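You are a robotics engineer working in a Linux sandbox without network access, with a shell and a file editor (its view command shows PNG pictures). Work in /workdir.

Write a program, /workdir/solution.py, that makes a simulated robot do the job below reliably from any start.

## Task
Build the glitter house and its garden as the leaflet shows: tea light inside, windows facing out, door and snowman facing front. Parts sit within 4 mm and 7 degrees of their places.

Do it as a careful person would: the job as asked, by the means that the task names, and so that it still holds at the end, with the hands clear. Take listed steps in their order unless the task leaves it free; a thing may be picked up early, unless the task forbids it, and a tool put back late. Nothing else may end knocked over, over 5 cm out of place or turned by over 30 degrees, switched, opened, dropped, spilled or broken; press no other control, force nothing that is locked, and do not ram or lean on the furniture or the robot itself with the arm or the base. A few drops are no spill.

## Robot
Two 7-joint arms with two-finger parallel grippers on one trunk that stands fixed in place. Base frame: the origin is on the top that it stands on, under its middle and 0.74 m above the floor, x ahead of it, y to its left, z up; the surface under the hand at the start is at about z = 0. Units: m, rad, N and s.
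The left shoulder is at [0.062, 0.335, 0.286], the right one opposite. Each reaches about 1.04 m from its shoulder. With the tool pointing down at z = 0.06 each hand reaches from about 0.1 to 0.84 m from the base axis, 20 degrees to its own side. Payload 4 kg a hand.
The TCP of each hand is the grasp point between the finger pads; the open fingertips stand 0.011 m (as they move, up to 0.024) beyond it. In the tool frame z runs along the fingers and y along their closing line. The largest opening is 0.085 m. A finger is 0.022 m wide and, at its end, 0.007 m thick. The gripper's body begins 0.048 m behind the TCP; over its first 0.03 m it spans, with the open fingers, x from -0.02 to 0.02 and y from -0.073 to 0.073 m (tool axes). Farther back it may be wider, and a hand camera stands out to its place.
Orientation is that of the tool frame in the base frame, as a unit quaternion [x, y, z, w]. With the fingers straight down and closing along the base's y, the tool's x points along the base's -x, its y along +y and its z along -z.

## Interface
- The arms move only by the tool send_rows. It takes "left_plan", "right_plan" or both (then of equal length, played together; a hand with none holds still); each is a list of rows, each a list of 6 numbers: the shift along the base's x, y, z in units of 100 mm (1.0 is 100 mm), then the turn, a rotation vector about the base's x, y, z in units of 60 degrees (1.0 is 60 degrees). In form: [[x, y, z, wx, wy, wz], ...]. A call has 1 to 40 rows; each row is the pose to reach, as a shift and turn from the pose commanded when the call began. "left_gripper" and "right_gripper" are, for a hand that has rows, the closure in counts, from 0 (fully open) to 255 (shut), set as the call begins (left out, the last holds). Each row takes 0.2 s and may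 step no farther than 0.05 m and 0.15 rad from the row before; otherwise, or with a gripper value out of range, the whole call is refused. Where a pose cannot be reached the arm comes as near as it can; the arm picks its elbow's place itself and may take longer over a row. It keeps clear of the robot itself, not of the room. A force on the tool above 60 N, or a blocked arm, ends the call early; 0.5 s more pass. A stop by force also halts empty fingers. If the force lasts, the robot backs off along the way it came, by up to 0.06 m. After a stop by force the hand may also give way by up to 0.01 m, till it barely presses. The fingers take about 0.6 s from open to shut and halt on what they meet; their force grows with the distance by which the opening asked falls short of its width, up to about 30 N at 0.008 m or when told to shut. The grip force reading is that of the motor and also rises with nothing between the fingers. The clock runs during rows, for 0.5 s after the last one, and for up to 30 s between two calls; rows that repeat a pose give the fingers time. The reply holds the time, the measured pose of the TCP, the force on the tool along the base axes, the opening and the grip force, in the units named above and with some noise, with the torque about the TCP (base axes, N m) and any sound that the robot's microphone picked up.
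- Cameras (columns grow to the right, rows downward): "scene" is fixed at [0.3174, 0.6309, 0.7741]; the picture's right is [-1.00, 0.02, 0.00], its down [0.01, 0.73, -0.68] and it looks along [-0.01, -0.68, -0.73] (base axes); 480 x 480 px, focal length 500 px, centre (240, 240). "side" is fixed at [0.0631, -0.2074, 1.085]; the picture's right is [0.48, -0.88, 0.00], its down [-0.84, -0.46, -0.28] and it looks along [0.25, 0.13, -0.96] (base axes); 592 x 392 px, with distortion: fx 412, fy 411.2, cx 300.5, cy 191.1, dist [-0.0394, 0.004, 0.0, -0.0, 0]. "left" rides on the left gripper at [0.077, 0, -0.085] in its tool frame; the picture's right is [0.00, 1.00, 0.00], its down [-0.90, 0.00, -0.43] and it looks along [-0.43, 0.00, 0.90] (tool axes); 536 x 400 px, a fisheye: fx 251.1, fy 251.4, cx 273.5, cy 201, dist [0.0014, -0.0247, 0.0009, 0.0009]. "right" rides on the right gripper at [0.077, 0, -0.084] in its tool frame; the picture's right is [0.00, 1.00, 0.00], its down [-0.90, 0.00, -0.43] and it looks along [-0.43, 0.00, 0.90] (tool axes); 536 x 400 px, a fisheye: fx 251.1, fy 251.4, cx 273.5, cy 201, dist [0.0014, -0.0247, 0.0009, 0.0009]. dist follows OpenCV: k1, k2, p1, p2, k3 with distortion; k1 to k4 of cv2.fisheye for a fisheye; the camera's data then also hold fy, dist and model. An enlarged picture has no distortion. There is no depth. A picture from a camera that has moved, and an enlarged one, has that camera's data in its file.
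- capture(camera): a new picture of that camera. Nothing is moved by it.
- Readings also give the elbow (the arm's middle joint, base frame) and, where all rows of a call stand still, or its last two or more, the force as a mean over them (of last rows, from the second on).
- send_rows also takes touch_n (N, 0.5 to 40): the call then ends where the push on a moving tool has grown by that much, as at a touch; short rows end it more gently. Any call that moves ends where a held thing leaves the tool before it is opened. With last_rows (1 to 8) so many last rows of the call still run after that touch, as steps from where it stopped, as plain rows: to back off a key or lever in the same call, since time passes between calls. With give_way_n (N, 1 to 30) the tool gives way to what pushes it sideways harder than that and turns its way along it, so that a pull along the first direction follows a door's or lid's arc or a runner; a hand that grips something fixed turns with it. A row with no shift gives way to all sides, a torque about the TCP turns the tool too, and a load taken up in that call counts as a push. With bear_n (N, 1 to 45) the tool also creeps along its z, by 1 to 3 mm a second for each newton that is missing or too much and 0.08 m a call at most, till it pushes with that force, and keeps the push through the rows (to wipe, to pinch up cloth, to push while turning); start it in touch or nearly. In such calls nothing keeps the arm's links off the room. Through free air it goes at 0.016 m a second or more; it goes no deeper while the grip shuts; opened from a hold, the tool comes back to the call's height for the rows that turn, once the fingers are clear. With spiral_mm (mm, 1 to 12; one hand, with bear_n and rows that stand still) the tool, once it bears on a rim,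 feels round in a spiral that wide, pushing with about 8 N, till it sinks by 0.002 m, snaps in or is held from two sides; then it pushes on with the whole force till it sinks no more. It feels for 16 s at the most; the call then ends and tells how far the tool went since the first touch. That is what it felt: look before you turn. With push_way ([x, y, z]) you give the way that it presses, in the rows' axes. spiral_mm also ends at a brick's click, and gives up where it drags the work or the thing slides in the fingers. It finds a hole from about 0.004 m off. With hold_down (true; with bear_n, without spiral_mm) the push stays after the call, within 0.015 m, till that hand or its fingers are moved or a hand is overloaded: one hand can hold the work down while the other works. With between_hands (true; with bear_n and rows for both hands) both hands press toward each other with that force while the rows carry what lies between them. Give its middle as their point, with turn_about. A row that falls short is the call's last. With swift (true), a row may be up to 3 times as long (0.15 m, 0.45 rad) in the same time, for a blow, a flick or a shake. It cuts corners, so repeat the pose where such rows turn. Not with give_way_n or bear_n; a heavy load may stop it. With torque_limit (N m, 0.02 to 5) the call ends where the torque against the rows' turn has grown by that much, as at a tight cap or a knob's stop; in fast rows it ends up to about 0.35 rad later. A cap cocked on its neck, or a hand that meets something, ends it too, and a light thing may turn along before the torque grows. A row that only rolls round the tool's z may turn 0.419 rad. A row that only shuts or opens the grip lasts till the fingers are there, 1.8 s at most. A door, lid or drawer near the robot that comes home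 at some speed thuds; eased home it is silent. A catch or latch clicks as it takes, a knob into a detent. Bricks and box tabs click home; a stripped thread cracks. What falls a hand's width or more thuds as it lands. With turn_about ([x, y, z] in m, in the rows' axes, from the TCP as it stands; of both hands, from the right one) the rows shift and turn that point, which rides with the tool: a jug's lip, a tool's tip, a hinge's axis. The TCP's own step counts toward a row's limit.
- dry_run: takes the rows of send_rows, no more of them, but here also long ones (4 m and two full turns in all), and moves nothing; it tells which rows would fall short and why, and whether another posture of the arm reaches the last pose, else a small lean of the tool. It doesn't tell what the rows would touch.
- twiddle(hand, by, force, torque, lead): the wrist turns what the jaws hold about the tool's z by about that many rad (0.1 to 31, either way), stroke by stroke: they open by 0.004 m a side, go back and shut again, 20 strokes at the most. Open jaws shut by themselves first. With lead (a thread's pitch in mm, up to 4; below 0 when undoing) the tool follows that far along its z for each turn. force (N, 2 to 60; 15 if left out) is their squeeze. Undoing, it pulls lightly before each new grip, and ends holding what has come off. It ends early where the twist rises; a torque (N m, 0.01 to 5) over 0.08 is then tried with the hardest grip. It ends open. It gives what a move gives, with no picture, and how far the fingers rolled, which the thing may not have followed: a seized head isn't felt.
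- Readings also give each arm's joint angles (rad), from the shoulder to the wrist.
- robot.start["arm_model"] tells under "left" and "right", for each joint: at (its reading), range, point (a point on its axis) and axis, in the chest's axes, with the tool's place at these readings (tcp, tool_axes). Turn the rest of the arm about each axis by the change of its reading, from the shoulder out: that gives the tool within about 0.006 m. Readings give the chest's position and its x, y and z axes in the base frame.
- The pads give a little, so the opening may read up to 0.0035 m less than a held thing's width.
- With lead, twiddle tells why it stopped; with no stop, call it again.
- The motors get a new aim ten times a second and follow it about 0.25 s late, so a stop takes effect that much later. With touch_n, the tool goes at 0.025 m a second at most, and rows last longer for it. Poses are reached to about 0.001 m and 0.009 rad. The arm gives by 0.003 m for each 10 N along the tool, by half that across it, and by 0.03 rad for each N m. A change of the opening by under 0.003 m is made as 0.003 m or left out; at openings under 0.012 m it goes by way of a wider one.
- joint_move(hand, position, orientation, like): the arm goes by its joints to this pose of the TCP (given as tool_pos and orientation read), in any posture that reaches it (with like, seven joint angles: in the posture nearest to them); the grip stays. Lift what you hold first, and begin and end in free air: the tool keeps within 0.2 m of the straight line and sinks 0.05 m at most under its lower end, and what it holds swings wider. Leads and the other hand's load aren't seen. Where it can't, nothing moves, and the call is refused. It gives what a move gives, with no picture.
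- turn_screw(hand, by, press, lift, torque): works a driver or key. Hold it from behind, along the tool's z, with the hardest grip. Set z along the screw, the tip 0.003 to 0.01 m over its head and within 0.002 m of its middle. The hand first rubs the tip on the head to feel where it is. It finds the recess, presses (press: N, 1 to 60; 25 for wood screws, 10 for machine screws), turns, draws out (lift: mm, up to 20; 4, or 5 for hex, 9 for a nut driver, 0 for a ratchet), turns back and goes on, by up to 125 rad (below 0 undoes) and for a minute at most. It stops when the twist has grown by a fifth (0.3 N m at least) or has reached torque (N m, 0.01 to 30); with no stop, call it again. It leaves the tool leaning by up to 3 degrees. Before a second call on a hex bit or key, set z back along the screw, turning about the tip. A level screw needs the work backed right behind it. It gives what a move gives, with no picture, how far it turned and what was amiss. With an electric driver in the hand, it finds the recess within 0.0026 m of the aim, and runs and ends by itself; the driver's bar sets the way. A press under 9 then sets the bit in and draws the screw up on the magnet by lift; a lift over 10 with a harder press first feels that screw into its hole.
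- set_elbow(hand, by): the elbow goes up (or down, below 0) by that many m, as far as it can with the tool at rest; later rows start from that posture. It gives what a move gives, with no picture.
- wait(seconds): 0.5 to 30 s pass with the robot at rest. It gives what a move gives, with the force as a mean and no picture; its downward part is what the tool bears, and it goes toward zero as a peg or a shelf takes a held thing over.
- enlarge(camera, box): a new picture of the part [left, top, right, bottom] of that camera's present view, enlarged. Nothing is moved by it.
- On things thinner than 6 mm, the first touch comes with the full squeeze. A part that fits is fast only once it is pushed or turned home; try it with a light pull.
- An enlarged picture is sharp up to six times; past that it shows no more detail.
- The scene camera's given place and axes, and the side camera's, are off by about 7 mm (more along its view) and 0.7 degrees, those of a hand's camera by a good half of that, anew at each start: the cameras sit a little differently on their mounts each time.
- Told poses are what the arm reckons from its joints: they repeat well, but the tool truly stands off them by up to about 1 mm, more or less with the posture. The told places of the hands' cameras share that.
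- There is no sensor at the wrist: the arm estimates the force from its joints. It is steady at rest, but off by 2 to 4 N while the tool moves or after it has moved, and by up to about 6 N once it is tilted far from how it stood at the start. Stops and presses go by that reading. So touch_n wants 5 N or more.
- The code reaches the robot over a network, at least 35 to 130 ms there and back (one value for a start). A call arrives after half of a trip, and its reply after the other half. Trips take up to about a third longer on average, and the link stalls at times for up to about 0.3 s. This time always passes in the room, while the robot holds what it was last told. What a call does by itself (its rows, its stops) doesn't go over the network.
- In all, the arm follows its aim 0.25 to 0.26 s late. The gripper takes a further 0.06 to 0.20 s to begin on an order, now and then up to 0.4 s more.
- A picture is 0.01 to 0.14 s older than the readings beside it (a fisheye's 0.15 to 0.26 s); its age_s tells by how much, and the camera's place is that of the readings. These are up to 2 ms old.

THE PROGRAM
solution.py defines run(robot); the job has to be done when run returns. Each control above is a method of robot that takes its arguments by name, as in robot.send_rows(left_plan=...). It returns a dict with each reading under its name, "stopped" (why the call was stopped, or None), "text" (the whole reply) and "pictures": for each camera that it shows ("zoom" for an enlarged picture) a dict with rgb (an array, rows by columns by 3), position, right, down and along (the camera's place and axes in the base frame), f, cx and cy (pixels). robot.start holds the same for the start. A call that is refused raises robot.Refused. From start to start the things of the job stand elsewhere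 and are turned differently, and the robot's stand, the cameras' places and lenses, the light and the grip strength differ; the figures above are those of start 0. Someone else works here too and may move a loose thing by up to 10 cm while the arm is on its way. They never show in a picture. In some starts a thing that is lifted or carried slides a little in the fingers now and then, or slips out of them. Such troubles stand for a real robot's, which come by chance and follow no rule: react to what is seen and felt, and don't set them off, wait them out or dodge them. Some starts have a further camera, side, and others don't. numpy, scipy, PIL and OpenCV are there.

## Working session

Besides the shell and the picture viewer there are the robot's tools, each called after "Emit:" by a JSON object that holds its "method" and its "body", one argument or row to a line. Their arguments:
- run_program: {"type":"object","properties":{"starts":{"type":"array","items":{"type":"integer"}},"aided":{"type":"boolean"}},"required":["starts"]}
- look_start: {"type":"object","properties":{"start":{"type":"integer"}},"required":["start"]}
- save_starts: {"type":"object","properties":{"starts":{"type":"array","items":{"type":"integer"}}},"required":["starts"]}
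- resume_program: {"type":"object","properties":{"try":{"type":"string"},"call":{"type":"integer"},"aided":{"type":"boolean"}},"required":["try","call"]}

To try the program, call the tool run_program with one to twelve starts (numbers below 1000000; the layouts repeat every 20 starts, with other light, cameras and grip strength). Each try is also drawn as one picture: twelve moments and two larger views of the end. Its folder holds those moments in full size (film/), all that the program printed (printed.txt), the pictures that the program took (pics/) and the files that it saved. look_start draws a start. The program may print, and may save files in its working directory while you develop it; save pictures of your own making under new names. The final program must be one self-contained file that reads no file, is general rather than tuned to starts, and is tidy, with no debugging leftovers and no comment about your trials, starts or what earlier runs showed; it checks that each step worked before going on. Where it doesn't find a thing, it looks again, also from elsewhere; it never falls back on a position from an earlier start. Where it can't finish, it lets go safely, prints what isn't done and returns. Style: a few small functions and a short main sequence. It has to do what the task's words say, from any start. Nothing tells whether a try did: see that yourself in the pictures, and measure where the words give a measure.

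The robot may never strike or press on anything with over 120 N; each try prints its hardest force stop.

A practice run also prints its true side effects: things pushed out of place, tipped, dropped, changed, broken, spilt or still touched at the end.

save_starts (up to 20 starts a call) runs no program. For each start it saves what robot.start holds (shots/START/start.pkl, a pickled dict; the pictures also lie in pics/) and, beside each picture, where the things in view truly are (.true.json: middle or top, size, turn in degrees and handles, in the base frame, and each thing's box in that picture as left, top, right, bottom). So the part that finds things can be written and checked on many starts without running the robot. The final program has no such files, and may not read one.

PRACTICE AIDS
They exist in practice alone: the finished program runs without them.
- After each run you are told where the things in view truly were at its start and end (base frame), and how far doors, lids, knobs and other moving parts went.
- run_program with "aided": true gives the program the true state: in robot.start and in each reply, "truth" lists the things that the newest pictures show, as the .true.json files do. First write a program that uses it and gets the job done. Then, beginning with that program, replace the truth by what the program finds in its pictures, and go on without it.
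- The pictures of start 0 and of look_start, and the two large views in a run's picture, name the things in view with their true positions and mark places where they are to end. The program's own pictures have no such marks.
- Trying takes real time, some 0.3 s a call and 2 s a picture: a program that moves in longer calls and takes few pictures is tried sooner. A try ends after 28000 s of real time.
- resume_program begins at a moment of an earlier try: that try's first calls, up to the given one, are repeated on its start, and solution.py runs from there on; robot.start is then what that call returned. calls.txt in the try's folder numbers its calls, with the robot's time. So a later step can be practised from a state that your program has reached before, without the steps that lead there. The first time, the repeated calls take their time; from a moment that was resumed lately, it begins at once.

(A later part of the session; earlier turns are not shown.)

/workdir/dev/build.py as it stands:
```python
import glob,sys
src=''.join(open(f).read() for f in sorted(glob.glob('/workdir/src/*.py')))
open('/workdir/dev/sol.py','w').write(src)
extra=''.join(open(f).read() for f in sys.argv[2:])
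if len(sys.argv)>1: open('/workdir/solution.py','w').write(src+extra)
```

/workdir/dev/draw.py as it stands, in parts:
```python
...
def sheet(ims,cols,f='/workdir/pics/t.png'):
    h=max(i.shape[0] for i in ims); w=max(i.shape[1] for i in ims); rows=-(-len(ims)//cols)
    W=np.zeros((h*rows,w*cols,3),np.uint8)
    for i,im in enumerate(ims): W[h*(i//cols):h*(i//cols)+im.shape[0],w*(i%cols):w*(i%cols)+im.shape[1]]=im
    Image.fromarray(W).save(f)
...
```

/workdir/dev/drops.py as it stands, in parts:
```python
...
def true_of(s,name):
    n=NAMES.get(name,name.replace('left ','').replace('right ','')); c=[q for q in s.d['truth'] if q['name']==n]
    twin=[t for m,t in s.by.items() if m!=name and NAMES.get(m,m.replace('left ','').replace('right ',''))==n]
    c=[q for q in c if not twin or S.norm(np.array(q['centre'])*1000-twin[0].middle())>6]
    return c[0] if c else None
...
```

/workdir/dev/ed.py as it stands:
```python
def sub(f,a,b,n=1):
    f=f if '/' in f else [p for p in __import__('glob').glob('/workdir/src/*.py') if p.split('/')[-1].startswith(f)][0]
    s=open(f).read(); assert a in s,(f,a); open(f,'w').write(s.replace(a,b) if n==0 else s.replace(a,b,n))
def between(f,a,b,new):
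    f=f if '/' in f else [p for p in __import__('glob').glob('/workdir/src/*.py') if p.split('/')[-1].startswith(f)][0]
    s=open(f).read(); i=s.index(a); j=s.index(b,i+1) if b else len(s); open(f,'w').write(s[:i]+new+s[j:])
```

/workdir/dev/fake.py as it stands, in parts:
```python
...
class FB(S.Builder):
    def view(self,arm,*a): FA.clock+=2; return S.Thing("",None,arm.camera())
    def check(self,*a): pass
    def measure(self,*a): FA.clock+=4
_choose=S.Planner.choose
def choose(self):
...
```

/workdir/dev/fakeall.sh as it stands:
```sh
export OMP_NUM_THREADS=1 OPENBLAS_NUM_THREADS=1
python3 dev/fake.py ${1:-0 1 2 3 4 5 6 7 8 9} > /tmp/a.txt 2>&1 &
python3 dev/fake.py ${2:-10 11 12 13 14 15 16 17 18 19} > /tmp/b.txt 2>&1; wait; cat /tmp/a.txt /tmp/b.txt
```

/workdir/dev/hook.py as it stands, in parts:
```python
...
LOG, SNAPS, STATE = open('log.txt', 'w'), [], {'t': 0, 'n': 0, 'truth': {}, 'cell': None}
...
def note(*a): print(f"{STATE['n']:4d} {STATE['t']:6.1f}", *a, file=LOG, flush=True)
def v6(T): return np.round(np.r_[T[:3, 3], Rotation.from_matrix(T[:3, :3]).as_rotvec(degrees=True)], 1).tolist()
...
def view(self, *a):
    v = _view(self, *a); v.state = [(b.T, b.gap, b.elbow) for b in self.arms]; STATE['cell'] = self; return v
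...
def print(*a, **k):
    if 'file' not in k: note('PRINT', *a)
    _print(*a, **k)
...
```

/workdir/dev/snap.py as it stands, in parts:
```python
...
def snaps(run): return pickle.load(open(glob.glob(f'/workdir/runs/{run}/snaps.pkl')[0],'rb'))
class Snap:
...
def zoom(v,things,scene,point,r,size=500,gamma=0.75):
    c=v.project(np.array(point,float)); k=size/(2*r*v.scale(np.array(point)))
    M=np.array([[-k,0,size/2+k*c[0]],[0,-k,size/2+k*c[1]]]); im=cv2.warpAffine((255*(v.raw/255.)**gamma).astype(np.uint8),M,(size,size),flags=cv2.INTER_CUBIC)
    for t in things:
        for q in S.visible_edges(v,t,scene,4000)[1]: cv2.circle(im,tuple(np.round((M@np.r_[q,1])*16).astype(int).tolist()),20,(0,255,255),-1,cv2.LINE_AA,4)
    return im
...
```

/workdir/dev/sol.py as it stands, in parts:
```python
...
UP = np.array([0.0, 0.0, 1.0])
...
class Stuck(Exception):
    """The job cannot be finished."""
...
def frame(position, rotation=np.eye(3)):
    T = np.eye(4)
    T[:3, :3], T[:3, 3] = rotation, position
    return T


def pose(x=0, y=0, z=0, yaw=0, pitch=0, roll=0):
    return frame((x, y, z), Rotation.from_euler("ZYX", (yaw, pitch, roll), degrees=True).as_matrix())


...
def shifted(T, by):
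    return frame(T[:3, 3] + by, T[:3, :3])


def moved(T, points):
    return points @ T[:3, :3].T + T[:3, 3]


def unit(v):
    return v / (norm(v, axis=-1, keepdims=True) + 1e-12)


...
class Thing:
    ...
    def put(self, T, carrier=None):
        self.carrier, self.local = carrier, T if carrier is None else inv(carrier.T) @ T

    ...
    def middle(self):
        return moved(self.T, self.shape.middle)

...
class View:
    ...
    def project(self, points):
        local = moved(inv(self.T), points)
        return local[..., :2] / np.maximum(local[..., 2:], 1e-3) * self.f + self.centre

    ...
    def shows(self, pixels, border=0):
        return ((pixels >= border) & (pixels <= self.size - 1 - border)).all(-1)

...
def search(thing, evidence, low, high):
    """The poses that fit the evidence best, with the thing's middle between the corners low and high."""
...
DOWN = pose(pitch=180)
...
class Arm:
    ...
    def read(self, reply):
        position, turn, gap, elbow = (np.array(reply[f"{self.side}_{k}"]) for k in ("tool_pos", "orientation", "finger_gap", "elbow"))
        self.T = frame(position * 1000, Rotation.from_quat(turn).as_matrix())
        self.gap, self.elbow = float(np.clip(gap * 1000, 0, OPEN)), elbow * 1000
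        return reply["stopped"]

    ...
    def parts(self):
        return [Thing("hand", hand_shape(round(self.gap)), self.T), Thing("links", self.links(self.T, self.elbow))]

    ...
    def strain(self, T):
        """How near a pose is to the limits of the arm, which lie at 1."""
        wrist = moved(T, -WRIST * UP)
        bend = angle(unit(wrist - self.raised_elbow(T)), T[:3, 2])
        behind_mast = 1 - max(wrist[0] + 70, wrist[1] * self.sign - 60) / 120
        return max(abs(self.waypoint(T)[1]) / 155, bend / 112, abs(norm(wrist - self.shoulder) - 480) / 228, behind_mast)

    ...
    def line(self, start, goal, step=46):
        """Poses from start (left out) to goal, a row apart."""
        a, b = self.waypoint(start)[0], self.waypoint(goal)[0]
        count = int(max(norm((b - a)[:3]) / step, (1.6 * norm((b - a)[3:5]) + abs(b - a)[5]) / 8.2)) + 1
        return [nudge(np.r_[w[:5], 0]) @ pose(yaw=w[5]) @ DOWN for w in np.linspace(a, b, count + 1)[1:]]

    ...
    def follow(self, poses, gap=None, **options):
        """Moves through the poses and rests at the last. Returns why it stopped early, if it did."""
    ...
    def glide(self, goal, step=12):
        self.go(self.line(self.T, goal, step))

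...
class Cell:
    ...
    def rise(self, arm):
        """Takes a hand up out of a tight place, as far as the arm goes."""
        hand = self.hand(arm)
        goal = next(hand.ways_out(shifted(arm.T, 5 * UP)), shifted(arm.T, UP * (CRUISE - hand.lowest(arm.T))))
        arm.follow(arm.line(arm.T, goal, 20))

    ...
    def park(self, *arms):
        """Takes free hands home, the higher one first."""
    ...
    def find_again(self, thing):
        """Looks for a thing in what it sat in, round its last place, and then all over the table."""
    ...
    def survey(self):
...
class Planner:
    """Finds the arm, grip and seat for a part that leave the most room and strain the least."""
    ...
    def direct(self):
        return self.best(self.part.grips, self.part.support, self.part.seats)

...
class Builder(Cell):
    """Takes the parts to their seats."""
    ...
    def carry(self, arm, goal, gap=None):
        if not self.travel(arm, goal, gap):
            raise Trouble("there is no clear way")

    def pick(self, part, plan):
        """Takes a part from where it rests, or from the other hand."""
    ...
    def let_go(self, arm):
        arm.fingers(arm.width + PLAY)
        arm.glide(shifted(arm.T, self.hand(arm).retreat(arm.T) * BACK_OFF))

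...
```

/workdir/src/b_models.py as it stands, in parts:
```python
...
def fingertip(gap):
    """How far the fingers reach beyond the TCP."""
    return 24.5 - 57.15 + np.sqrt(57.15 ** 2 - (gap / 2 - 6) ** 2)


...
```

Emit:
{"method": "run_program", "body": {
  "starts": [200,203,205,207,208,211,212,215,217,219],
  "aided": true
}}

```text
start 200: the program ran to its end; ended at 2831 s after 1327 calls; force stops 0; side effects: none; picture: runs/039_start200/film.png
truly, at the start (base frame, m): snowy base middle [0.369, -0.046, 0.013], turned -99.0 degrees; battery tea light middle [0.305, 0.155, 0.037], turned 0.0 degrees; door wall middle [0.365, 0.303, 0.066], turned -84.0 degrees; back wall middle [0.421, 0.309, 0.066], turned -84.0 degrees; side wall middle [0.381, 0.192, 0.042], turned -84.0 degrees; side wall middle [0.433, 0.198, 0.042], turned -84.0 degrees; house roof middle [0.394, -0.459, 0.049], turned 74.0 degrees; green tree half middle [0.234, -0.289, 0.057], turned -82.0 degrees; teal tree half middle [0.345, -0.274, 0.057], turned -82.0 degrees; green tree half middle [0.29, -0.282, 0.057], turned -82.0 degrees; teal tree half middle [0.401, -0.267, 0.057], turned -82.0 degrees; picket fence middle [0.255, 0.291, 0.029], turned -84.0 degrees; picket fence middle [0.31, 0.297, 0.029], turned -84.0 degrees; snowman body middle [0.125, -0.416, 0.025], turned 94.0 degrees; snowman head middle [0.143, -0.38, 0.012], turned 93.0 degrees; street lamp middle [0.265, -0.442, 0.053], turned -82.0 degrees
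truly, at the end (base frame, m): snowy base middle [0.369, -0.046, 0.013], turned -99.0 degrees; battery tea light middle [0.4, -0.052, 0.04], turned 16.0 degrees; door wall middle [0.302, -0.194, 0.012], turned -57.0 degrees; back wall middle [0.434, -0.057, 0.067], turned 81.0 degrees; side wall middle [0.408, -0.009, 0.043], turned 171.0 degrees; side wall middle [0.394, -0.093, 0.043], turned -10.0 degrees; house roof middle [0.394, -0.46, 0.049], turned 73.0 degrees; green tree half middle [0.425, 0.046, 0.058], turned -100.0 degrees; teal tree half middle [0.425, 0.046, 0.058], turned 170.0 degrees; green tree half middle [0.386, -0.15, 0.058], turned -100.0 degrees; teal tree half middle [0.386, -0.15, 0.058], turned -9.0 degrees; picket fence middle [0.287, -0.112, 0.03], turned 80.0 degrees; picket fence middle [0.313, 0.042, 0.03], turned -99.0 degrees; snowman body middle [0.351, 0.03, 0.034], turned 107.0 degrees; snowman head middle [0.351, 0.029, 0.064], turned -100.0 degrees; street lamp middle [0.331, -0.109, 0.054], turned -101.0 degrees
GAVE UP door wall : there is no way to handle it

start 203: the program ran to its end; ended at 2435 s after 1115 calls; force stops 1, the hardest at 60 N; side effects: none; picture: runs/039_start203/film.png
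truly, at the start (base frame, m): snowy base middle [0.37, -0.002, 0.013], turned -91.0 degrees; battery tea light middle [0.279, 0.19, 0.037], turned -97.0 degrees; door wall middle [0.384, 0.344, 0.066], turned -91.0 degrees; back wall middle [0.44, 0.344, 0.066], turned -91.0 degrees; side wall middle [0.386, 0.232, 0.042], turned -91.0 degrees; side wall middle [0.438, 0.232, 0.042], turned -91.0 degrees; house roof middle [0.396, -0.37, 0.059], turned -132.0 degrees; green tree half middle [0.253, -0.227, 0.057], turned -90.0 degrees; teal tree half middle [0.365, -0.227, 0.057], turned -90.0 degrees; green tree half middle [0.309, -0.227, 0.057], turned -90.0 degrees; teal tree half middle [0.421, -0.227, 0.057], turned -90.0 degrees; picket fence middle [0.273, 0.346, 0.029], turned -91.0 degrees; picket fence middle [0.328, 0.345, 0.029], turned -91.0 degrees; snowman body middle [0.066, -0.192, 0.025], turned -136.0 degrees; snowman head middle [0.169, -0.153, 0.015], turned 36.0 degrees; street lamp middle [0.263, -0.383, 0.053], turned -90.0 degrees
truly, at the end (base frame, m): snowy base middle [0.37, -0.002, 0.013], turned -91.0 degrees; battery tea light middle [0.402, -0.003, 0.04], turned 132.0 degrees; door wall middle [0.362, -0.003, 0.066], turned -91.0 degrees; back wall middle [0.236, 0.475, 0.008], turned 51.0 degrees; side wall middle [0.402, 0.04, 0.043], turned 179.0 degrees; side wall middle [0.401, -0.046, 0.043], turned -1.0 degrees; house roof middle [0.396, -0.37, 0.059], turned -132.0 degrees; green tree half middle [0.412, 0.097, 0.058], turned -91.0 degrees; teal tree half middle [0.411, 0.097, 0.058], turned 0.0 degrees; green tree half middle [0.402, -0.103, 0.058], turned -91.0 degrees; teal tree half middle [0.402, -0.103, 0.058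], turned 179.0 degrees; picket fence middle [0.299, -0.08, 0.03], turned -91.0 degrees; picket fence middle [0.301, 0.076, 0.03], turned -91.0 degrees; snowman body middle [0.341, 0.07, 0.034], turned -123.0 degrees; snowman head middle [0.342, 0.069, 0.064], turned -93.0 degrees; street lamp middle [0.341, -0.07, 0.054], turned -92.0 degrees
GAVE UP back wall : there is no way to handle it

start 205: the program ran to its end; ended at 2613 s after 1204 calls; force stops 0; side effects: none; picture: runs/039_start205/film.png
truly, at the start (base frame, m): snowy base middle [0.353, 0.016, 0.013], turned -99.0 degrees; battery tea light middle [0.283, 0.233, 0.037], turned 90.0 degrees; door wall middle [0.374, 0.345, 0.066], turned -90.0 degrees; back wall middle [0.43, 0.345, 0.066], turned -90.0 degrees; side wall middle [0.378, 0.233, 0.042], turned -90.0 degrees; side wall middle [0.43, 0.233, 0.042], turned -90.0 degrees; house roof middle [0.429, -0.421, 0.049], turned -56.0 degrees; green tree half middle [0.253, -0.227, 0.057], turned -90.0 degrees; teal tree half middle [0.365, -0.227, 0.057], turned -90.0 degrees; green tree half middle [0.309, -0.227, 0.057], turned -90.0 degrees; teal tree half middle [0.421, -0.227, 0.057], turned -90.0 degrees; picket fence middle [0.263, 0.345, 0.029], turned -90.0 degrees; picket fence middle [0.318, 0.345, 0.029], turned -90.0 degrees; snowman body middle [0.479, -0.235, 0.015], turned -84.0 degrees; snowman head middle [0.182, -0.188, 0.015], turned -5.0 degrees; street lamp middle [0.263, -0.383, 0.053], turned -90.0 degrees
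truly, at the end (base frame, m): snowy base middle [0.353, 0.016, 0.013], turned -99.0 degrees; battery tea light middle [0.384, 0.01, 0.04], turned 151.0 degrees; door wall middle [0.347, 0.016, 0.067], turned -99.0 degrees; back wall middle [0.577, 0.398, 0.002], turned -11.0 degrees; side wall middle [0.391, 0.053, 0.043], turned 171.0 degrees; side wall middle [0.377, -0.031, 0.043], turned -9.0 degrees; house roof middle [0.429, -0.421, 0.049], turned -56.0 degrees; green tree half middle [0.408, 0.108, 0.058], turned -99.0 degrees; teal tree half middle [0.408, 0.108, 0.058], turned -8.0 degrees; green tree half middle [0.371, -0.088, 0.058], turned -99.0 degrees; teal tree half middle [0.371, -0.088, 0.058], turned -9.0 degrees; picket fence middle [0.272, -0.05, 0.03], turned -99.0 degrees; picket fence middle [0.296, 0.104, 0.03], turned -99.0 degrees; snowman body middle [0.334, 0.092, 0.034], turned 143.0 degrees; snowman head middle [0.334, 0.092, 0.064], turned -98.0 degrees; street lamp middle [0.315, -0.047, 0.054], turned -9.0 degrees
GAVE UP back wall : the back wall does not get to its place

start 207: the program ran to its end; ended at 4414 s after 1729 calls; force stops 0; side effects: none; picture: runs/039_start207/film.png
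truly, at the start (base frame, m): snowy base middle [0.309, 0.018, 0.013], turned -90.0 degrees; battery tea light middle [0.258, 0.213, 0.037], turned 19.0 degrees; door wall middle [0.367, 0.351, 0.066], turned -86.0 degrees; back wall middle [0.423, 0.355, 0.066], turned -86.0 degrees; side wall middle [0.378, 0.24, 0.042], turned -86.0 degrees; side wall middle [0.43, 0.243, 0.042], turned -86.0 degrees; house roof middle [0.404, -0.351, 0.059], turned -152.0 degrees; green tree half middle [0.253, -0.227, 0.057], turned -90.0 degrees; teal tree half middle [0.365, -0.227, 0.057], turned -90.0 degrees; green tree half middle [0.309, -0.227, 0.057], turned -90.0 degrees; teal tree half middle [0.421, -0.227, 0.057], turned -90.0 degrees; picket fence middle [0.256, 0.344, 0.029], turned -86.0 degrees; picket fence middle [0.311, 0.348, 0.029], turned -86.0 degrees; snowman body middle [0.285, -0.443, 0.025], turned 152.0 degrees; snowman head middle [0.178, -0.4, 0.015], turned 128.0 degrees; street lamp middle [0.263, -0.383, 0.053], turned -90.0 degrees
truly, at the end (base frame, m): snowy base middle [0.31, 0.017, 0.013], turned -90.0 degrees; battery tea light middle [0.342, 0.017, 0.04], turned 118.0 degrees; door wall middle [0.304, 0.017, 0.067], turned -90.0 degrees; back wall middle [0.375, 0.017, 0.067], turned 90.0 degrees; side wall middle [0.342, 0.06, 0.043], turned 180.0 degrees; side wall middle [0.341, -0.025, 0.043], turned 0.0 degrees; house roof middle [0.342, 0.017, 0.115], turned -90.0 degrees; green tree half middle [0.35, 0.117, 0.058], turned -90.0 degrees; teal tree half middle [0.35, 0.117, 0.058], turned 0.0 degrees; green tree half middle [0.341, -0.083, 0.058], turned -90.0 degrees; teal tree half middle [0.333, -0.083, 0.102], turned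 0.0 degrees; picket fence middle [0.267, 0.009, 0.023], turned -97.0 degrees; picket fence middle [0.24, 0.096, 0.03], turned -90.0 degrees; snowman body middle [0.28, 0.089, 0.034], turned 81.0 degrees; snowman head middle [0.281, 0.09, 0.064], turned -90.0 degrees; street lamp middle [0.281, -0.051, 0.054], turned 0.0 degrees
GAVE UP right teal tree half : the right teal tree half is nowhere to be seen
GAVE UP right fence : there is no way to handle it

start 208: the program ran to its end; ended at 3564 s after 1402 calls; force stops 0; side effects: none; picture: runs/039_start208/film.png
truly, at the start (base frame, m): snowy base middle [0.348, 0.043, 0.013], turned -81.0 degrees; battery tea light middle [0.247, 0.281, 0.037], turned 158.0 degrees; door wall middle [0.377, 0.389, 0.066], turned -95.0 degrees; back wall middle [0.433, 0.384, 0.066], turned -95.0 degrees; side wall middle [0.371, 0.277, 0.042], turned -95.0 degrees; side wall middle [0.423, 0.272, 0.042], turned -95.0 degrees; house roof middle [0.361, -0.355, 0.049], turned -86.0 degrees; green tree half middle [0.249, -0.183, 0.057], turned -86.0 degrees; teal tree half middle [0.361, -0.176, 0.057], turned -86.0 degrees; green tree half middle [0.305, -0.179, 0.057], turned -86.0 degrees; teal tree half middle [0.417, -0.172, 0.057], turned -86.0 degrees; picket fence middle [0.267, 0.399, 0.029], turned -95.0 degrees; picket fence middle [0.322, 0.394, 0.029], turned -95.0 degrees; snowman body middle [0.157, -0.094, 0.025], turned -70.0 degrees; snowman head middle [0.194, -0.016, 0.015], turned -27.0 degrees; street lamp middle [0.269, -0.338, 0.053], turned -86.0 degrees
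truly, at the end (base frame, m): snowy base middle [0.348, 0.043, 0.013], turned -81.0 degrees; battery tea light middle [0.379, 0.048, 0.04], turned -113.0 degrees; door wall middle [0.341, 0.043, 0.067], turned -81.0 degrees; back wall middle [0.552, 0.263, 0.002], turned 18.0 degrees; side wall middle [0.372, 0.09, 0.043], turned -171.0 degrees; side wall middle [0.386, 0.006, 0.043], turned -171.0 degrees; house roof middle [0.36, -0.355, 0.049], turned -86.0 degrees; green tree half middle [0.371, 0.148, 0.058], turned -81.0 degrees; teal tree half middle [0.371, 0.148, 0.058], turned 10.0 degrees; green tree half middle [0.397, -0.05, 0.058], turned -81.0 degrees; teal tree half middle [0.397, -0.05, 0.058], turned 10.0 degrees; picket fence middle [0.291, -0.045, 0.03], turned 99.0 degrees; picket fence middle [0.283, 0.323, 0.02], turned -93.0 degrees; snowman body middle [0.306, 0.109, 0.034], turned 35.0 degrees; snowman head middle [0.306, 0.109, 0.064], turned -80.0 degrees; street lamp middle [0.331, -0.028, 0.054], turned -81.0 degrees
GAVE UP back wall : there is no way to handle it
GAVE UP left fence : the left fence is nowhere to be seen

start 211: the program ran to its end; ended at 3058 s after 1370 calls; force stops 0; side effects: none; picture: runs/039_start211/film.png
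truly, at the start (base frame, m): snowy base middle [0.368, 0.1, 0.013], turned -78.0 degrees; battery tea light middle [0.25, 0.348, 0.037], turned 132.0 degrees; door wall middle [0.377, 0.447, 0.066], turned -92.0 degrees; back wall middle [0.433, 0.446, 0.066], turned -92.0 degrees; side wall middle [0.377, 0.335, 0.042], turned -92.0 degrees; side wall middle [0.429, 0.334, 0.042], turned -92.0 degrees; house roof middle [0.425, -0.235, 0.059], turned -65.0 degrees; green tree half middle [0.246, -0.125, 0.057], turned -89.0 degrees; teal tree half middle [0.358, -0.124, 0.057], turned -89.0 degrees; green tree half middle [0.302, -0.125, 0.057], turned -89.0 degrees; teal tree half middle [0.414, -0.124, 0.057], turned -89.0 degrees; picket fence middle [0.266, 0.451, 0.029], turned -92.0 degrees; picket fence middle [0.321, 0.449, 0.029], turned -92.0 degrees; snowman body middle [0.111, -0.245, 0.025], turned 65.0 degrees; snowman head middle [0.311, -0.363, 0.015], turned -23.0 degrees; street lamp middle [0.257, -0.281, 0.053], turned -89.0 degrees
truly, at the end (base frame, m): snowy base middle [0.368, 0.1, 0.013], turned -78.0 degrees; battery tea light middle [0.399, 0.106, 0.04], turned 158.0 degrees; door wall middle [0.364, 0.099, 0.067], turned -78.0 degrees; back wall middle [0.431, 0.113, 0.067], turned 102.0 degrees; side wall middle [0.391, 0.148, 0.043], turned -168.0 degrees; side wall middle [0.408, 0.065, 0.043], turned 12.0 degrees; house roof middle [0.4, 0.107, 0.115], turned -78.0 degrees; green tree half middle [0.387, 0.206, 0.058], turned -79.0 degrees; teal tree half middle [0.387, 0.206, 0.058], turned -168.0 degrees; green tree half middle [0.421, 0.009, 0.058], turned -78.0 degrees; teal tree half middle [0.421, 0.009, 0.058],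 turned -168.0 degrees; picket fence middle [0.315, 0.009, 0.03], turned 102.0 degrees; picket fence middle [0.284, 0.162, 0.03], turned -78.0 degrees; snowman body middle [0.324, 0.165, 0.034], turned -7.0 degrees; snowman head middle [0.324, 0.165, 0.064], turned -78.0 degrees; street lamp middle [0.354, 0.028, 0.054], turned -78.0 degrees

start 212: the program ran to its end; ended at 3184 s after 1334 calls; force stops 0; side effects: none; picture: runs/039_start212/film.png
truly, at the start (base frame, m): snowy base middle [0.332, -0.004, 0.013], turned -104.0 degrees; battery tea light middle [0.271, 0.197, 0.037], turned 27.0 degrees; door wall middle [0.374, 0.345, 0.066], turned -90.0 degrees; back wall middle [0.43, 0.345, 0.066], turned -90.0 degrees; side wall middle [0.378, 0.233, 0.042], turned -90.0 degrees; side wall middle [0.43, 0.233, 0.042], turned -90.0 degrees; house roof middle [0.43, -0.344, 0.059], turned 136.0 degrees; green tree half middle [0.253, -0.227, 0.057], turned -90.0 degrees; teal tree half middle [0.365, -0.227, 0.057], turned -90.0 degrees; green tree half middle [0.309, -0.227, 0.057], turned -90.0 degrees; teal tree half middle [0.421, -0.227, 0.057], turned -90.0 degrees; picket fence middle [0.263, 0.345, 0.029], turned -90.0 degrees; picket fence middle [0.318, 0.345, 0.029], turned -90.0 degrees; snowman body middle [0.138, -0.342, 0.025], turned -10.0 degrees; snowman head middle [0.236, -0.313, 0.033], turned 88.0 degrees; street lamp middle [0.263, -0.383, 0.053], turned -90.0 degrees
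truly, at the end (base frame, m): snowy base middle [0.332, -0.005, 0.013], turned -104.0 degrees; battery tea light middle [0.363, -0.012, 0.04], turned 92.0 degrees; door wall middle [0.326, -0.004, 0.067], turned -104.0 degrees; back wall middle [0.395, -0.02, 0.067], turned 76.0 degrees; side wall middle [0.373, 0.029, 0.043], turned 166.0 degrees; side wall middle [0.353, -0.054, 0.043], turned -14.0 degrees; house roof middle [0.363, -0.013, 0.115], turned -104.0 degrees; green tree half middle [0.395, 0.083, 0.058], turned -104.0 degrees; teal tree half middle [0.395, 0.083, 0.058], turned -14.0 degrees; green tree half middle [0.342, -0.11, 0.058], turned -104.0 degrees; teal tree half middle [0.342, -0.11, 0.058], turned -14.0 degrees; picket fence middle [0.271, 0.155, 0.021], turned -107.0 degrees; picket fence middle [0.283, 0.087, 0.03], turned -104.0 degrees; snowman body middle [0.321, 0.072, 0.034], turned 140.0 degrees; snowman head middle [0.321, 0.072, 0.064], turned -103.0 degrees; street lamp middle [0.289, -0.064, 0.054], turned -15.0 degrees
GAVE UP right fence : the right fence is nowhere to be seen

start 215: the program ran to its end; ended at 3548 s after 1424 calls; force stops 0; side effects: none; picture: runs/039_start215/film.png
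truly, at the start (base frame, m): snowy base middle [0.355, 0.05, 0.013], turned -82.0 degrees; battery tea light middle [0.305, 0.259, 0.037], turned -141.0 degrees; door wall middle [0.373, 0.401, 0.066], turned -83.0 degrees; back wall middle [0.428, 0.408, 0.066], turned -83.0 degrees; side wall middle [0.39, 0.29, 0.042], turned -83.0 degrees; side wall middle [0.442, 0.297, 0.042], turned -83.0 degrees; house roof middle [0.429, -0.322, 0.049], turned 172.0 degrees; green tree half middle [0.253, -0.177, 0.057], turned -90.0 degrees; teal tree half middle [0.365, -0.177, 0.057], turned -90.0 degrees; green tree half middle [0.309, -0.177, 0.057], turned -90.0 degrees; teal tree half middle [0.421, -0.177, 0.057], turned -90.0 degrees; picket fence middle [0.263, 0.387, 0.029], turned -83.0 degrees; picket fence middle [0.317, 0.394, 0.029], turned -83.0 degrees; snowman body middle [0.188, -0.107, 0.025], turned 65.0 degrees; snowman head middle [0.27, -0.377, 0.015], turned 30.0 degrees; street lamp middle [0.263, -0.333, 0.053], turned -90.0 degrees
truly, at the end (base frame, m): snowy base middle [0.355, 0.05, 0.013], turned -82.0 degrees; battery tea light middle [0.387, 0.054, 0.04], turned -94.0 degrees; door wall middle [0.349, 0.05, 0.067], turned -82.0 degrees; back wall middle [0.421, 0.06, 0.067], turned 98.0 degrees; side wall middle [0.38, 0.097, 0.043], turned -172.0 degrees; side wall middle [0.393, 0.013, 0.043], turned 8.0 degrees; house roof middle [0.387, 0.055, 0.115], turned -82.0 degrees; green tree half middle [0.38, 0.155, 0.058], turned -81.0 degrees; teal tree half middle [0.38, 0.155, 0.058], turned 8.0 degrees; green tree half middle [0.403, -0.043, 0.058], turned -82.0 degrees; teal tree half middle [0.404, -0.044, 0.058], turned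 9.0 degrees; picket fence middle [0.297, -0.037, 0.03], turned 98.0 degrees; picket fence middle [0.341, 0.378, 0.02], turned -83.0 degrees; snowman body middle [0.315, 0.117, 0.034], turned 134.0 degrees; snowman head middle [0.315, 0.117, 0.064], turned -81.0 degrees; street lamp middle [0.337, -0.021, 0.054], turned 99.0 degrees
GAVE UP left fence : the left fence is nowhere to be seen

start 217: the program ran to its end; ended at 3005 s after 1275 calls; force stops 0; side effects: none; picture: runs/039_start217/film.png
truly, at the start (base frame, m): snowy base middle [0.276, 0.033, 0.013], turned -94.0 degrees; battery tea light middle [0.184, 0.213, 0.019], turned 171.0 degrees; door wall middle [0.325, 0.384, 0.066], turned -98.0 degrees; back wall middle [0.38, 0.376, 0.066], turned -98.0 degrees; side wall middle [0.313, 0.273, 0.042], turned -98.0 degrees; side wall middle [0.364, 0.265, 0.042], turned -98.0 degrees; house roof middle [0.453, -0.245, 0.049], turned 163.0 degrees; green tree half middle [0.202, -0.179, 0.057], turned -90.0 degrees; teal tree half middle [0.314, -0.179, 0.057], turned -90.0 degrees; green tree half middle [0.258, -0.179, 0.057], turned -90.0 degrees; teal tree half middle [0.37, -0.178, 0.057], turned -90.0 degrees; picket fence middle [0.215, 0.4, 0.029], turned -98.0 degrees; picket fence middle [0.269, 0.392, 0.029], turned -98.0 degrees; snowman body middle [0.165, -0.409, 0.025], turned 136.0 degrees; snowman head middle [0.314, -0.385, 0.015], turned -85.0 degrees; street lamp middle [0.212, -0.335, 0.053], turned -90.0 degrees
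truly, at the end (base frame, m): snowy base middle [0.277, 0.033, 0.013], turned -94.0 degrees; battery tea light middle [0.309, 0.03, 0.04], turned 164.0 degrees; door wall middle [0.271, 0.033, 0.067], turned -94.0 degrees; back wall middle [0.343, 0.028, 0.067], turned 86.0 degrees; side wall middle [0.312, 0.073, 0.043], turned 176.0 degrees; side wall middle [0.305, -0.012, 0.043], turned -4.0 degrees; house roof middle [0.309, 0.03, 0.115], turned -95.0 degrees; green tree half middle [0.324, 0.13, 0.058], turned -94.0 degrees; teal tree half middle [0.324, 0.129, 0.058], turned -4.0 degrees; green tree half middle [0.303, -0.069, 0.058], turned -94.0 degrees; teal tree half middle [0.303, -0.069, 0.058], turned -5.0 degrees; picket fence middle [0.201, -0.04, 0.03], turned 86.0 degrees; picket fence middle [0.213, 0.116, 0.03], turned -94.0 degrees; snowman body middle [0.252, 0.107, 0.034], turned -110.0 degrees; snowman head middle [0.252, 0.107, 0.064], turned -94.0 degrees; street lamp middle [0.244, -0.033, 0.054], turned -94.0 degrees

start 219: the program ran to its end; ended at 4211 s after 1920 calls; force stops 0; side effects: none; picture: runs/039_start219/film.png
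truly, at the start (base frame, m): snowy base middle [0.255, -0.006, 0.013], turned -100.0 degrees; battery tea light middle [0.166, 0.198, 0.037], turned -161.0 degrees; door wall middle [0.274, 0.345, 0.066], turned -90.0 degrees; back wall middle [0.33, 0.345, 0.066], turned -90.0 degrees; side wall middle [0.278, 0.233, 0.042], turned -90.0 degrees; side wall middle [0.33, 0.233, 0.042], turned -90.0 degrees; house roof middle [0.272, -0.433, 0.051], turned -172.0 degrees; green tree half middle [0.154, -0.226, 0.057], turned -87.0 degrees; teal tree half middle [0.266, -0.221, 0.057], turned -87.0 degrees; green tree half middle [0.21, -0.223, 0.057], turned -87.0 degrees; teal tree half middle [0.322, -0.218, 0.057], turned -87.0 degrees; picket fence middle [0.163, 0.345, 0.029], turned -90.0 degrees; picket fence middle [0.218, 0.345, 0.029], turned -90.0 degrees; snowman body middle [0.1, 0.046, 0.025], turned 114.0 degrees; snowman head middle [0.167, -0.443, 0.015], turned -7.0 degrees; street lamp middle [0.171, -0.381, 0.053], turned -87.0 degrees
truly, at the end (base frame, m): snowy base middle [0.255, -0.006, 0.013], turned -100.0 degrees; battery tea light middle [0.287, -0.011, 0.04], turned 144.0 degrees; door wall middle [0.249, -0.005, 0.067], turned -100.0 degrees; back wall middle [0.525, 0.312, 0.002], turned 7.0 degrees; side wall middle [0.294, 0.03, 0.043], turned 170.0 degrees; side wall middle [0.289, 0.124, 0.023], turned -66.0 degrees; house roof middle [0.272, -0.433, 0.051], turned -171.0 degrees; green tree half middle [0.312, 0.086, 0.058], turned -100.0 degrees; teal tree half middle [0.312, 0.085, 0.058], turned -11.0 degrees; green tree half middle [0.271, -0.11, 0.058], turned -100.0 degrees; teal tree half middle [0.271, -0.111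, 0.058], turned 170.0 degrees; picket fence middle [0.173, -0.071, 0.03], turned -100.0 degrees; picket fence middle [0.2, 0.083, 0.03], turned -100.0 degrees; snowman body middle [0.238, 0.07, 0.034], turned -58.0 degrees; snowman head middle [0.238, 0.07, 0.064], turned -100.0 degrees; street lamp middle [0.216, -0.068, 0.054], turned -99.0 degrees
GAVE UP back wall : the back wall does not get to its place
GAVE UP right wall : there is no way to handle it
```

```bash
cd /workdir; cat > dev/dstat.py <<'EOF'
import glob,re,sys,collections
C=collections.Counter(); F=collections.Counter()
for f in sorted(glob.glob(f'/workdir/runs/{sys.argv[1]}*/log.txt')):
    L=open(f).read().split('\n')
    for i,l in enumerate(L):
        m=re.search(r'PRINT ([a-z ]+): .*left the tool',l)
        if not m or 'DROPPED' not in ''.join(L[i-4:i]): continue
        n=m.group(1); out=[]; k=n.replace('left ','').replace('right ',''); C[k]+=1
        for q in L[i+1:]:
            if 'fit_closely' in q and n in q and '2v True' in q: out.append('t'+q.split('/')[-1][-5:].split('.')[0])
            if 'nowhere' in q and 'PRINT' in q: out.append('?')
            if 'choose' in q and n in q: out.append('H' if 'HANDOVER' in q else 'NONE' if 'NONE' in q else re.search(r' on (\w+)',q).group(1))
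            g=re.search(r'gap ([\d.]+)',q)
            if g and out and out[-1] in('H','wall','base','table','tree'): out.append('g'+g.group(1))
            if 'PRINT' in q and 'left the tool' in q: out.append('drop')
            if f'install {n} DONE' in q: out.append('DONE'); break
            if 'GAVE UP' in q or 'Stopped' in q: out.append('FAIL'); F[k]+=1; break
        if 'FAIL' in out or len(out)>7 or 'back' in n: print(f.split('/')[-2][9:],l.split()[0],n,' '.join(out)[:150])
print({k:f'{F[k]}/{C[k]}' for k in C},sum(F.values()),sum(C.values()))
EOF
python3 dev/dstat.py 039; grep -h DROPPED runs/039*/log.txt | sed 's/.*, //' | tr -d ']' | sort -n | awk '{a[NR]=$1} END{print "tcp z at drop", a[1],a[int(NR/4)],a[int(NR/2)],a[int(3*NR/4)],a[NR]}'; grep -c flat /tmp/fb.txt; grep -B2 "NO PLAN\|Error\|STUCK\|TROUBLE" /tmp/fb.txt | head
```

```text
200 160 door wall t89 H g27.6 H g27.3 H g27.3 drop t102 NONE t102 NONE t101 NONE FAIL
200 947 right fence t89 H g45.9 drop t2 base g0.0 t110 H g45.9 wall g2.7 base g2.7 DONE
203 211 back wall t131 table g2.8 t96 NONE t96 NONE t96 NONE FAIL
203 770 right teal tree half t89 H g26.0 drop t84 table g0.0 t80 table g36.0 H g26.0 DONE
205 130 back wall t99 H g0.0 t99 H g0.0 t100 H g0.0 t89 H g0.0 H t90 NONE t90 NONE t90 H g0.0 t90 H g0.0 t90 H g0.0 t90 H g0.0 FAIL
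205 540 right wall t90 table g0.0 table g60.1 H g60.1 DONE
207 252 left wall t90 table g60.0 drop t89 H g60.0 DONE
207 656 left teal tree half t74 table g48.1 table g0.0 t90 H g26.1 DONE
207 830 right teal tree half ? ? ? FAIL
207 1172 snowman body t0 base g41.5 t101 table g48.7 base g29.6 table g29.3 base g29.6 drop t102 base g29.6 DONE
207 1612 right fence t90 NONE t90 NONE t90 NONE FAIL
208 124 back wall t89 H g0.0 H t90 H g0.0 H t89 H g0.0 t90 NONE t90 NONE t90 NONE FAIL
208 518 right wall t89 table g72.1 table g0.0 t89 table g71.7 H g59.8 DONE
208 1005 left fence t0 base g2.8 drop t28 base g0.0 ? ? ? FAIL
211 127 back wall t2 base g2.7 DONE
212 926 right fence t131 NONE ? t85 table g0.0 ? FAIL
215 231 right wall t81 table g72.1 H g0.0 t89 H g0.0 t89 H g0.0 t90 H g59.9 DONE
215 974 left fence ? t129 table g0.0 t22 base g0.0 ? ? FAIL
219 98 tea light t0 base g36.7 drop t13 base g37.3 DONE
219 210 back wall t89 H g4.9 H g0.0 H t90 H g0.0 H g0.0 H g0.0 H g0.0 t90 H g0.0 H g0.0 H g0.0 H FAIL
219 733 right wall t90 NONE t89 NONE t89 NONE FAIL
219 1536 snowman head t50 NONE t82 table g18.4 t82 table g30.0 table g30.0 snowman DONE
{'door wall': '1/5', 'wall': '1/14', 'green tree half': '0/10', 'teal tree half': '1/11', 'street lamp': '0/5', 'snowman body': '0/7', 'fence': '4/12', 'back wall': '4/5', 'tea light': '0/2', 'roof': '0/3', 'snowman head': '0/2'} 11 76
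tcp z at drop 80.4 169.1 194.2 237.0 297.6
4
    door wall:Hl l0/0 r5.6/8.0 s0.35/0.44 h20 t2
  flat left wall -90 [220. 480.   2.]
    NO PLAN left wall 15 [220. 480.   2.]
--
    width, height = view.size // 4
                    ^^^^^^^^^
AttributeError: 'Thing' object has no attribute 'size'
--
    door wall:Hr l0/30 r8.0/8.0 s0.99/0.69 h20 t1
  flat left wall 90 [220. 480.   2.]
```

```bash
cd /workdir/dev; python3 - <<'EOF'
from ed import *
sub('/workdir/dev/fake.py',"    def check(self,*a): pass\n","    def check(self,*a): pass\n    def find_again(self,t): self.lost=None; raise S.Stuck('no plan')\n")
EOF
cat > fails.py <<'EOF'
from drops import *
ims=[]
for a in sys.argv[2:]:
    st,name,*n=a.split(':'); run=f'{sys.argv[1]}_start{st}'; L=snaps(run)
    ks=[k for k,d in enumerate(L) if d['free'][-1][0]==name and d['label']=='spot' and (not n or d['n']<int(n[0]))]
    s=Snap(run,ks[-1]); q=true_of(s,name); print(st,ks[-1],name,q and (np.round(np.array(q['centre'])*1000).tolist(),q['yaw'],q['tilt']))
    p=np.array(q['centre'])*1000 if q else s.by[name].middle()
    v=max(s.views,key=lambda v:v.shows(v.project(p),40)+S.unit(v.T[:3,3]-p)[2]/2)
    im=zoom(v,[],s.scene,p,110,320); cv2.putText(im,st+' '+name,(4,16),0,0.5,(0,255,255),1); ims.append(im)
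sheet(ims,4)
EOF
python3 fails.py 039 "200:door wall" "203:back wall:240" "203:back wall" "205:back wall:160" "207:right teal tree half" "207:right fence" "208:back wall:160" "208:left fence" "212:right fence" "215:left fence" "219:back wall:250" "219:right wall"
```

```text
200 39 door wall ([299.0, -191.0, 13.0], -60.0, 102)
203 28 back wall ([549.0, 216.0, 40.0], -20.0, 131)
203 44 back wall ([237.0, 475.0, 8.0], 52.0, 96)
205 17 back wall ([495.0, 322.0, 11.0], -98.0, 100)
207 150 right teal tree half ([332.0, -83.0, 103.0], 0.0, 11)
207 267 right fence ([267.0, 9.0, 23.0], -97.0, 90)
208 17 back wall ([549.0, 367.0, 2.0], -7.0, 90)
208 196 left fence ([283.0, 323.0, 20.0], -93.0, 90)
212 186 right fence ([271.0, 155.0, 21.0], -107.0, 85)
215 192 left fence ([340.0, 378.0, 20.0], -83.0, 90)
219 27 back wall ([448.0, 349.0, 2.0], 20.0, 90)
219 91 right wall ([283.0, 98.0, 23.0], -67.0, 90)
```

View /workdir/pics/t.png

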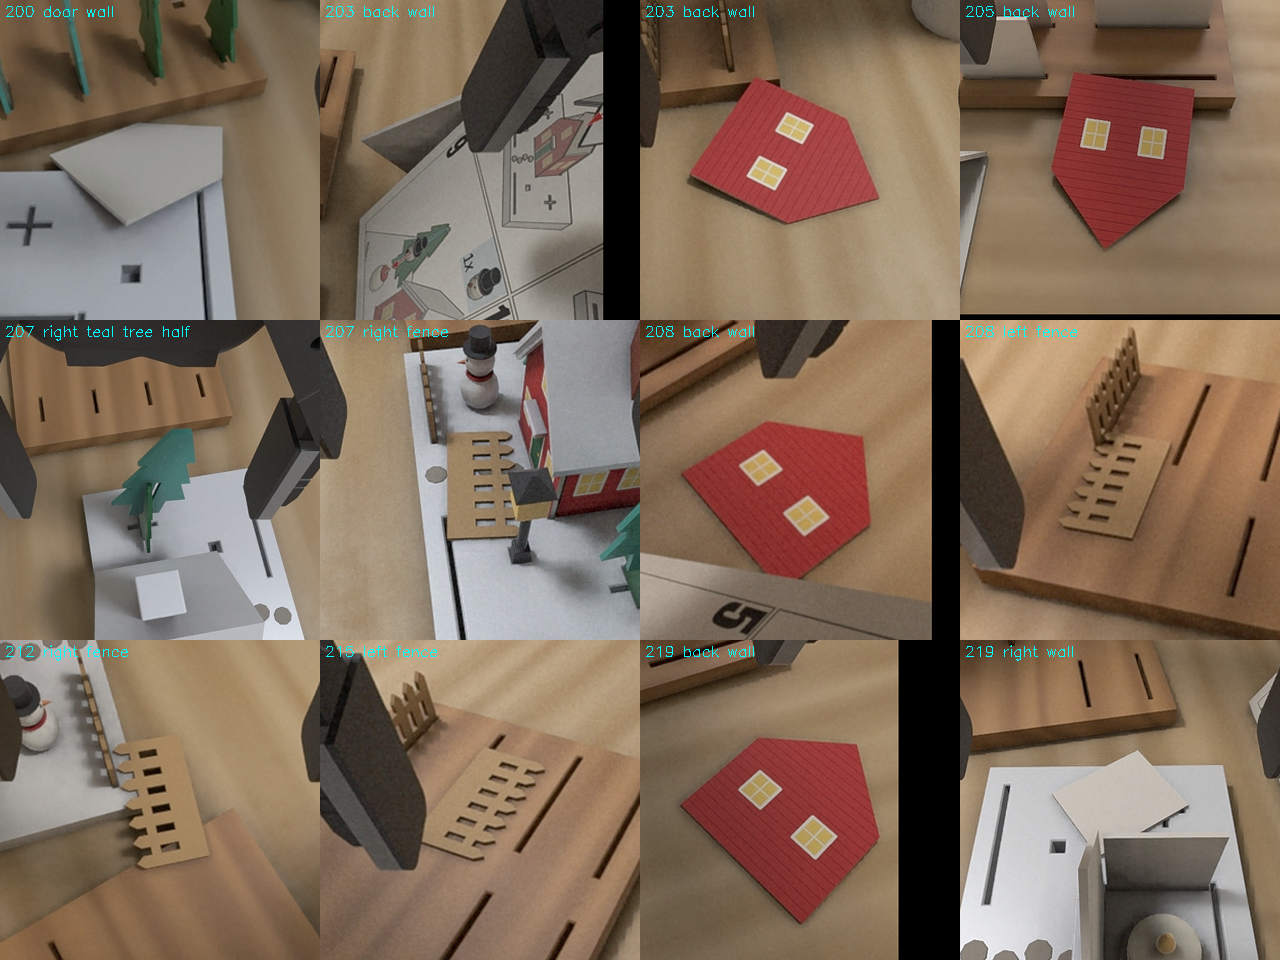

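```bash
cd /workdir/dev; cat > hook_flip.py <<'EOF'


# ---- development hook: lays a gable flat, drags it, and tips it up against the rack
def by_truth(b, wall, arm):
    b.view(arm, wall.middle(), 250)
    q = [q for q in STATE['truth'] if q['name'] == wall.name][0]; c = np.array(q['centre']) * 1000
    if q['tilt'] > 87: wall.put(pose(c[0], c[1], round(c[2]) - 0.5, q['yaw'], roll=90) @ frame(-wall.shape.middle))
    elif q['tilt'] < 10: wall.put(pose(*c, q['yaw'], roll=-q['tilt']) @ frame(-wall.shape.middle))
    return q

def drag(b, arm, wall, goal, force):
    starts = [wall.T @ pose(0, 1.5, 50, roll=90) @ pose(z=-fingertip(72), yaw=y) for y in (0, 180)]
    D = goal @ inv(wall.T); start = min(starts, key=lambda T: max(arm.strain(T), arm.strain(D @ T))); before = wall.T
    b.carry(arm, shifted(start, 60 * UP), 72); arm.glide(shifted(start, UP), 12)
    why = arm.follow([start] * 3 + arm.line(start, D @ start, 6), bear_n=force)
    arm.follow(arm.line(arm.T, shifted(arm.T, 100 * UP), 15)); by_truth(b, wall, arm)
    c = pose(z=50); f = lambda T: np.round(v6(inv(before @ c) @ T @ c))[[0, 2, 4]].tolist()
    note('TRIAL drag', force, f(goal), '->', f(wall.T), why)

def _run(robot):
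    b = Builder(robot); b.survey(); wall = b.parts[1]; rack = b.racks[0]
    for k, (h, v, end) in enumerate([(2.5, 2.5, 94), (1.5, 2, 93), (3.5, 3, 95)]):
        b.park(*b.arms); plan = Planner(b, wall, 0).direct(); b.pick(wall, plan); arm = plan.arm
        local = pose(yaw=-90) @ pose(0, -110); side = rack.T @ local
        goal = side @ pose(0, -50, 2, roll=40) @ inv(wall.local)
        b.carry(arm, shifted(goal, 30 * UP)); arm.glide(goal); wall.put(wall.T); b.let_go(arm); b.rise(arm); by_truth(b, wall, arm)
        force = (8, 5, 14)[k]
        drag(b, arm, wall, shifted(wall.T, (30, 20, 0)), force)
        drag(b, arm, wall, wall.T @ pose(z=50, pitch=25) @ pose(z=-50), force)
        for _ in range(2): drag(b, arm, wall, side @ pose(0, -12, 1.5, roll=90), force)
        x, y, _ = moved(inv(side) @ wall.T, 119 * UP)
        corner = [(yy, 0) for yy in np.arange(y - 6, h - 119, 5)] + [(h - 119 * np.cos(a) - 3 * np.sin(a), max(0, 119 * np.sin(a) - v)) for a in np.radians(np.linspace(0, end, 32))]
        paths = [[local @ pose(x, yy - 11, z + fingertip(1), yaw) @ DOWN for yy, z in corner] for yaw in (90, -90)]
        path = min(paths, key=lambda p: arm.strain(rack.T @ p[0]))
        b.carry(arm, shifted(rack.T @ path[0], 60 * UP), 1); b.check(rack, [b.view(arm, side[:3, 3], 150)]); door = lambda: np.array([q for q in STATE['truth'] if q['name'] == 'door wall'][0]['centre']) * 1000; d0 = door()
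        path = [rack.T @ T for T in path]; arm.glide(path[0], 10); why = arm.follow(path)
        arm.follow(arm.line(arm.T, shifted(arm.T, 60 * UP), 6)); b.rise(arm); q = by_truth(b, wall, arm)
        note('TRIAL flip', (h, v, end), why, 'tilt', q['tilt'], np.round(moved(inv(side), np.array(q['centre']) * 1000)), 'rack moved', door() - d0)
        if q['tilt'] > 10: return
EOF
python3 build.py x hook.py hook_flip.py; cd ..; (SEED=1 FLAT="door,left wall,left teal,lamp,left fence" ONLY="door,left wall,left teal,lamp,left fence" nohup bash dev/fakeall.sh "0 1 2 3" "10 11 12 13" > /tmp/fb.txt 2>&1 &)
```

```text
(no output)
```

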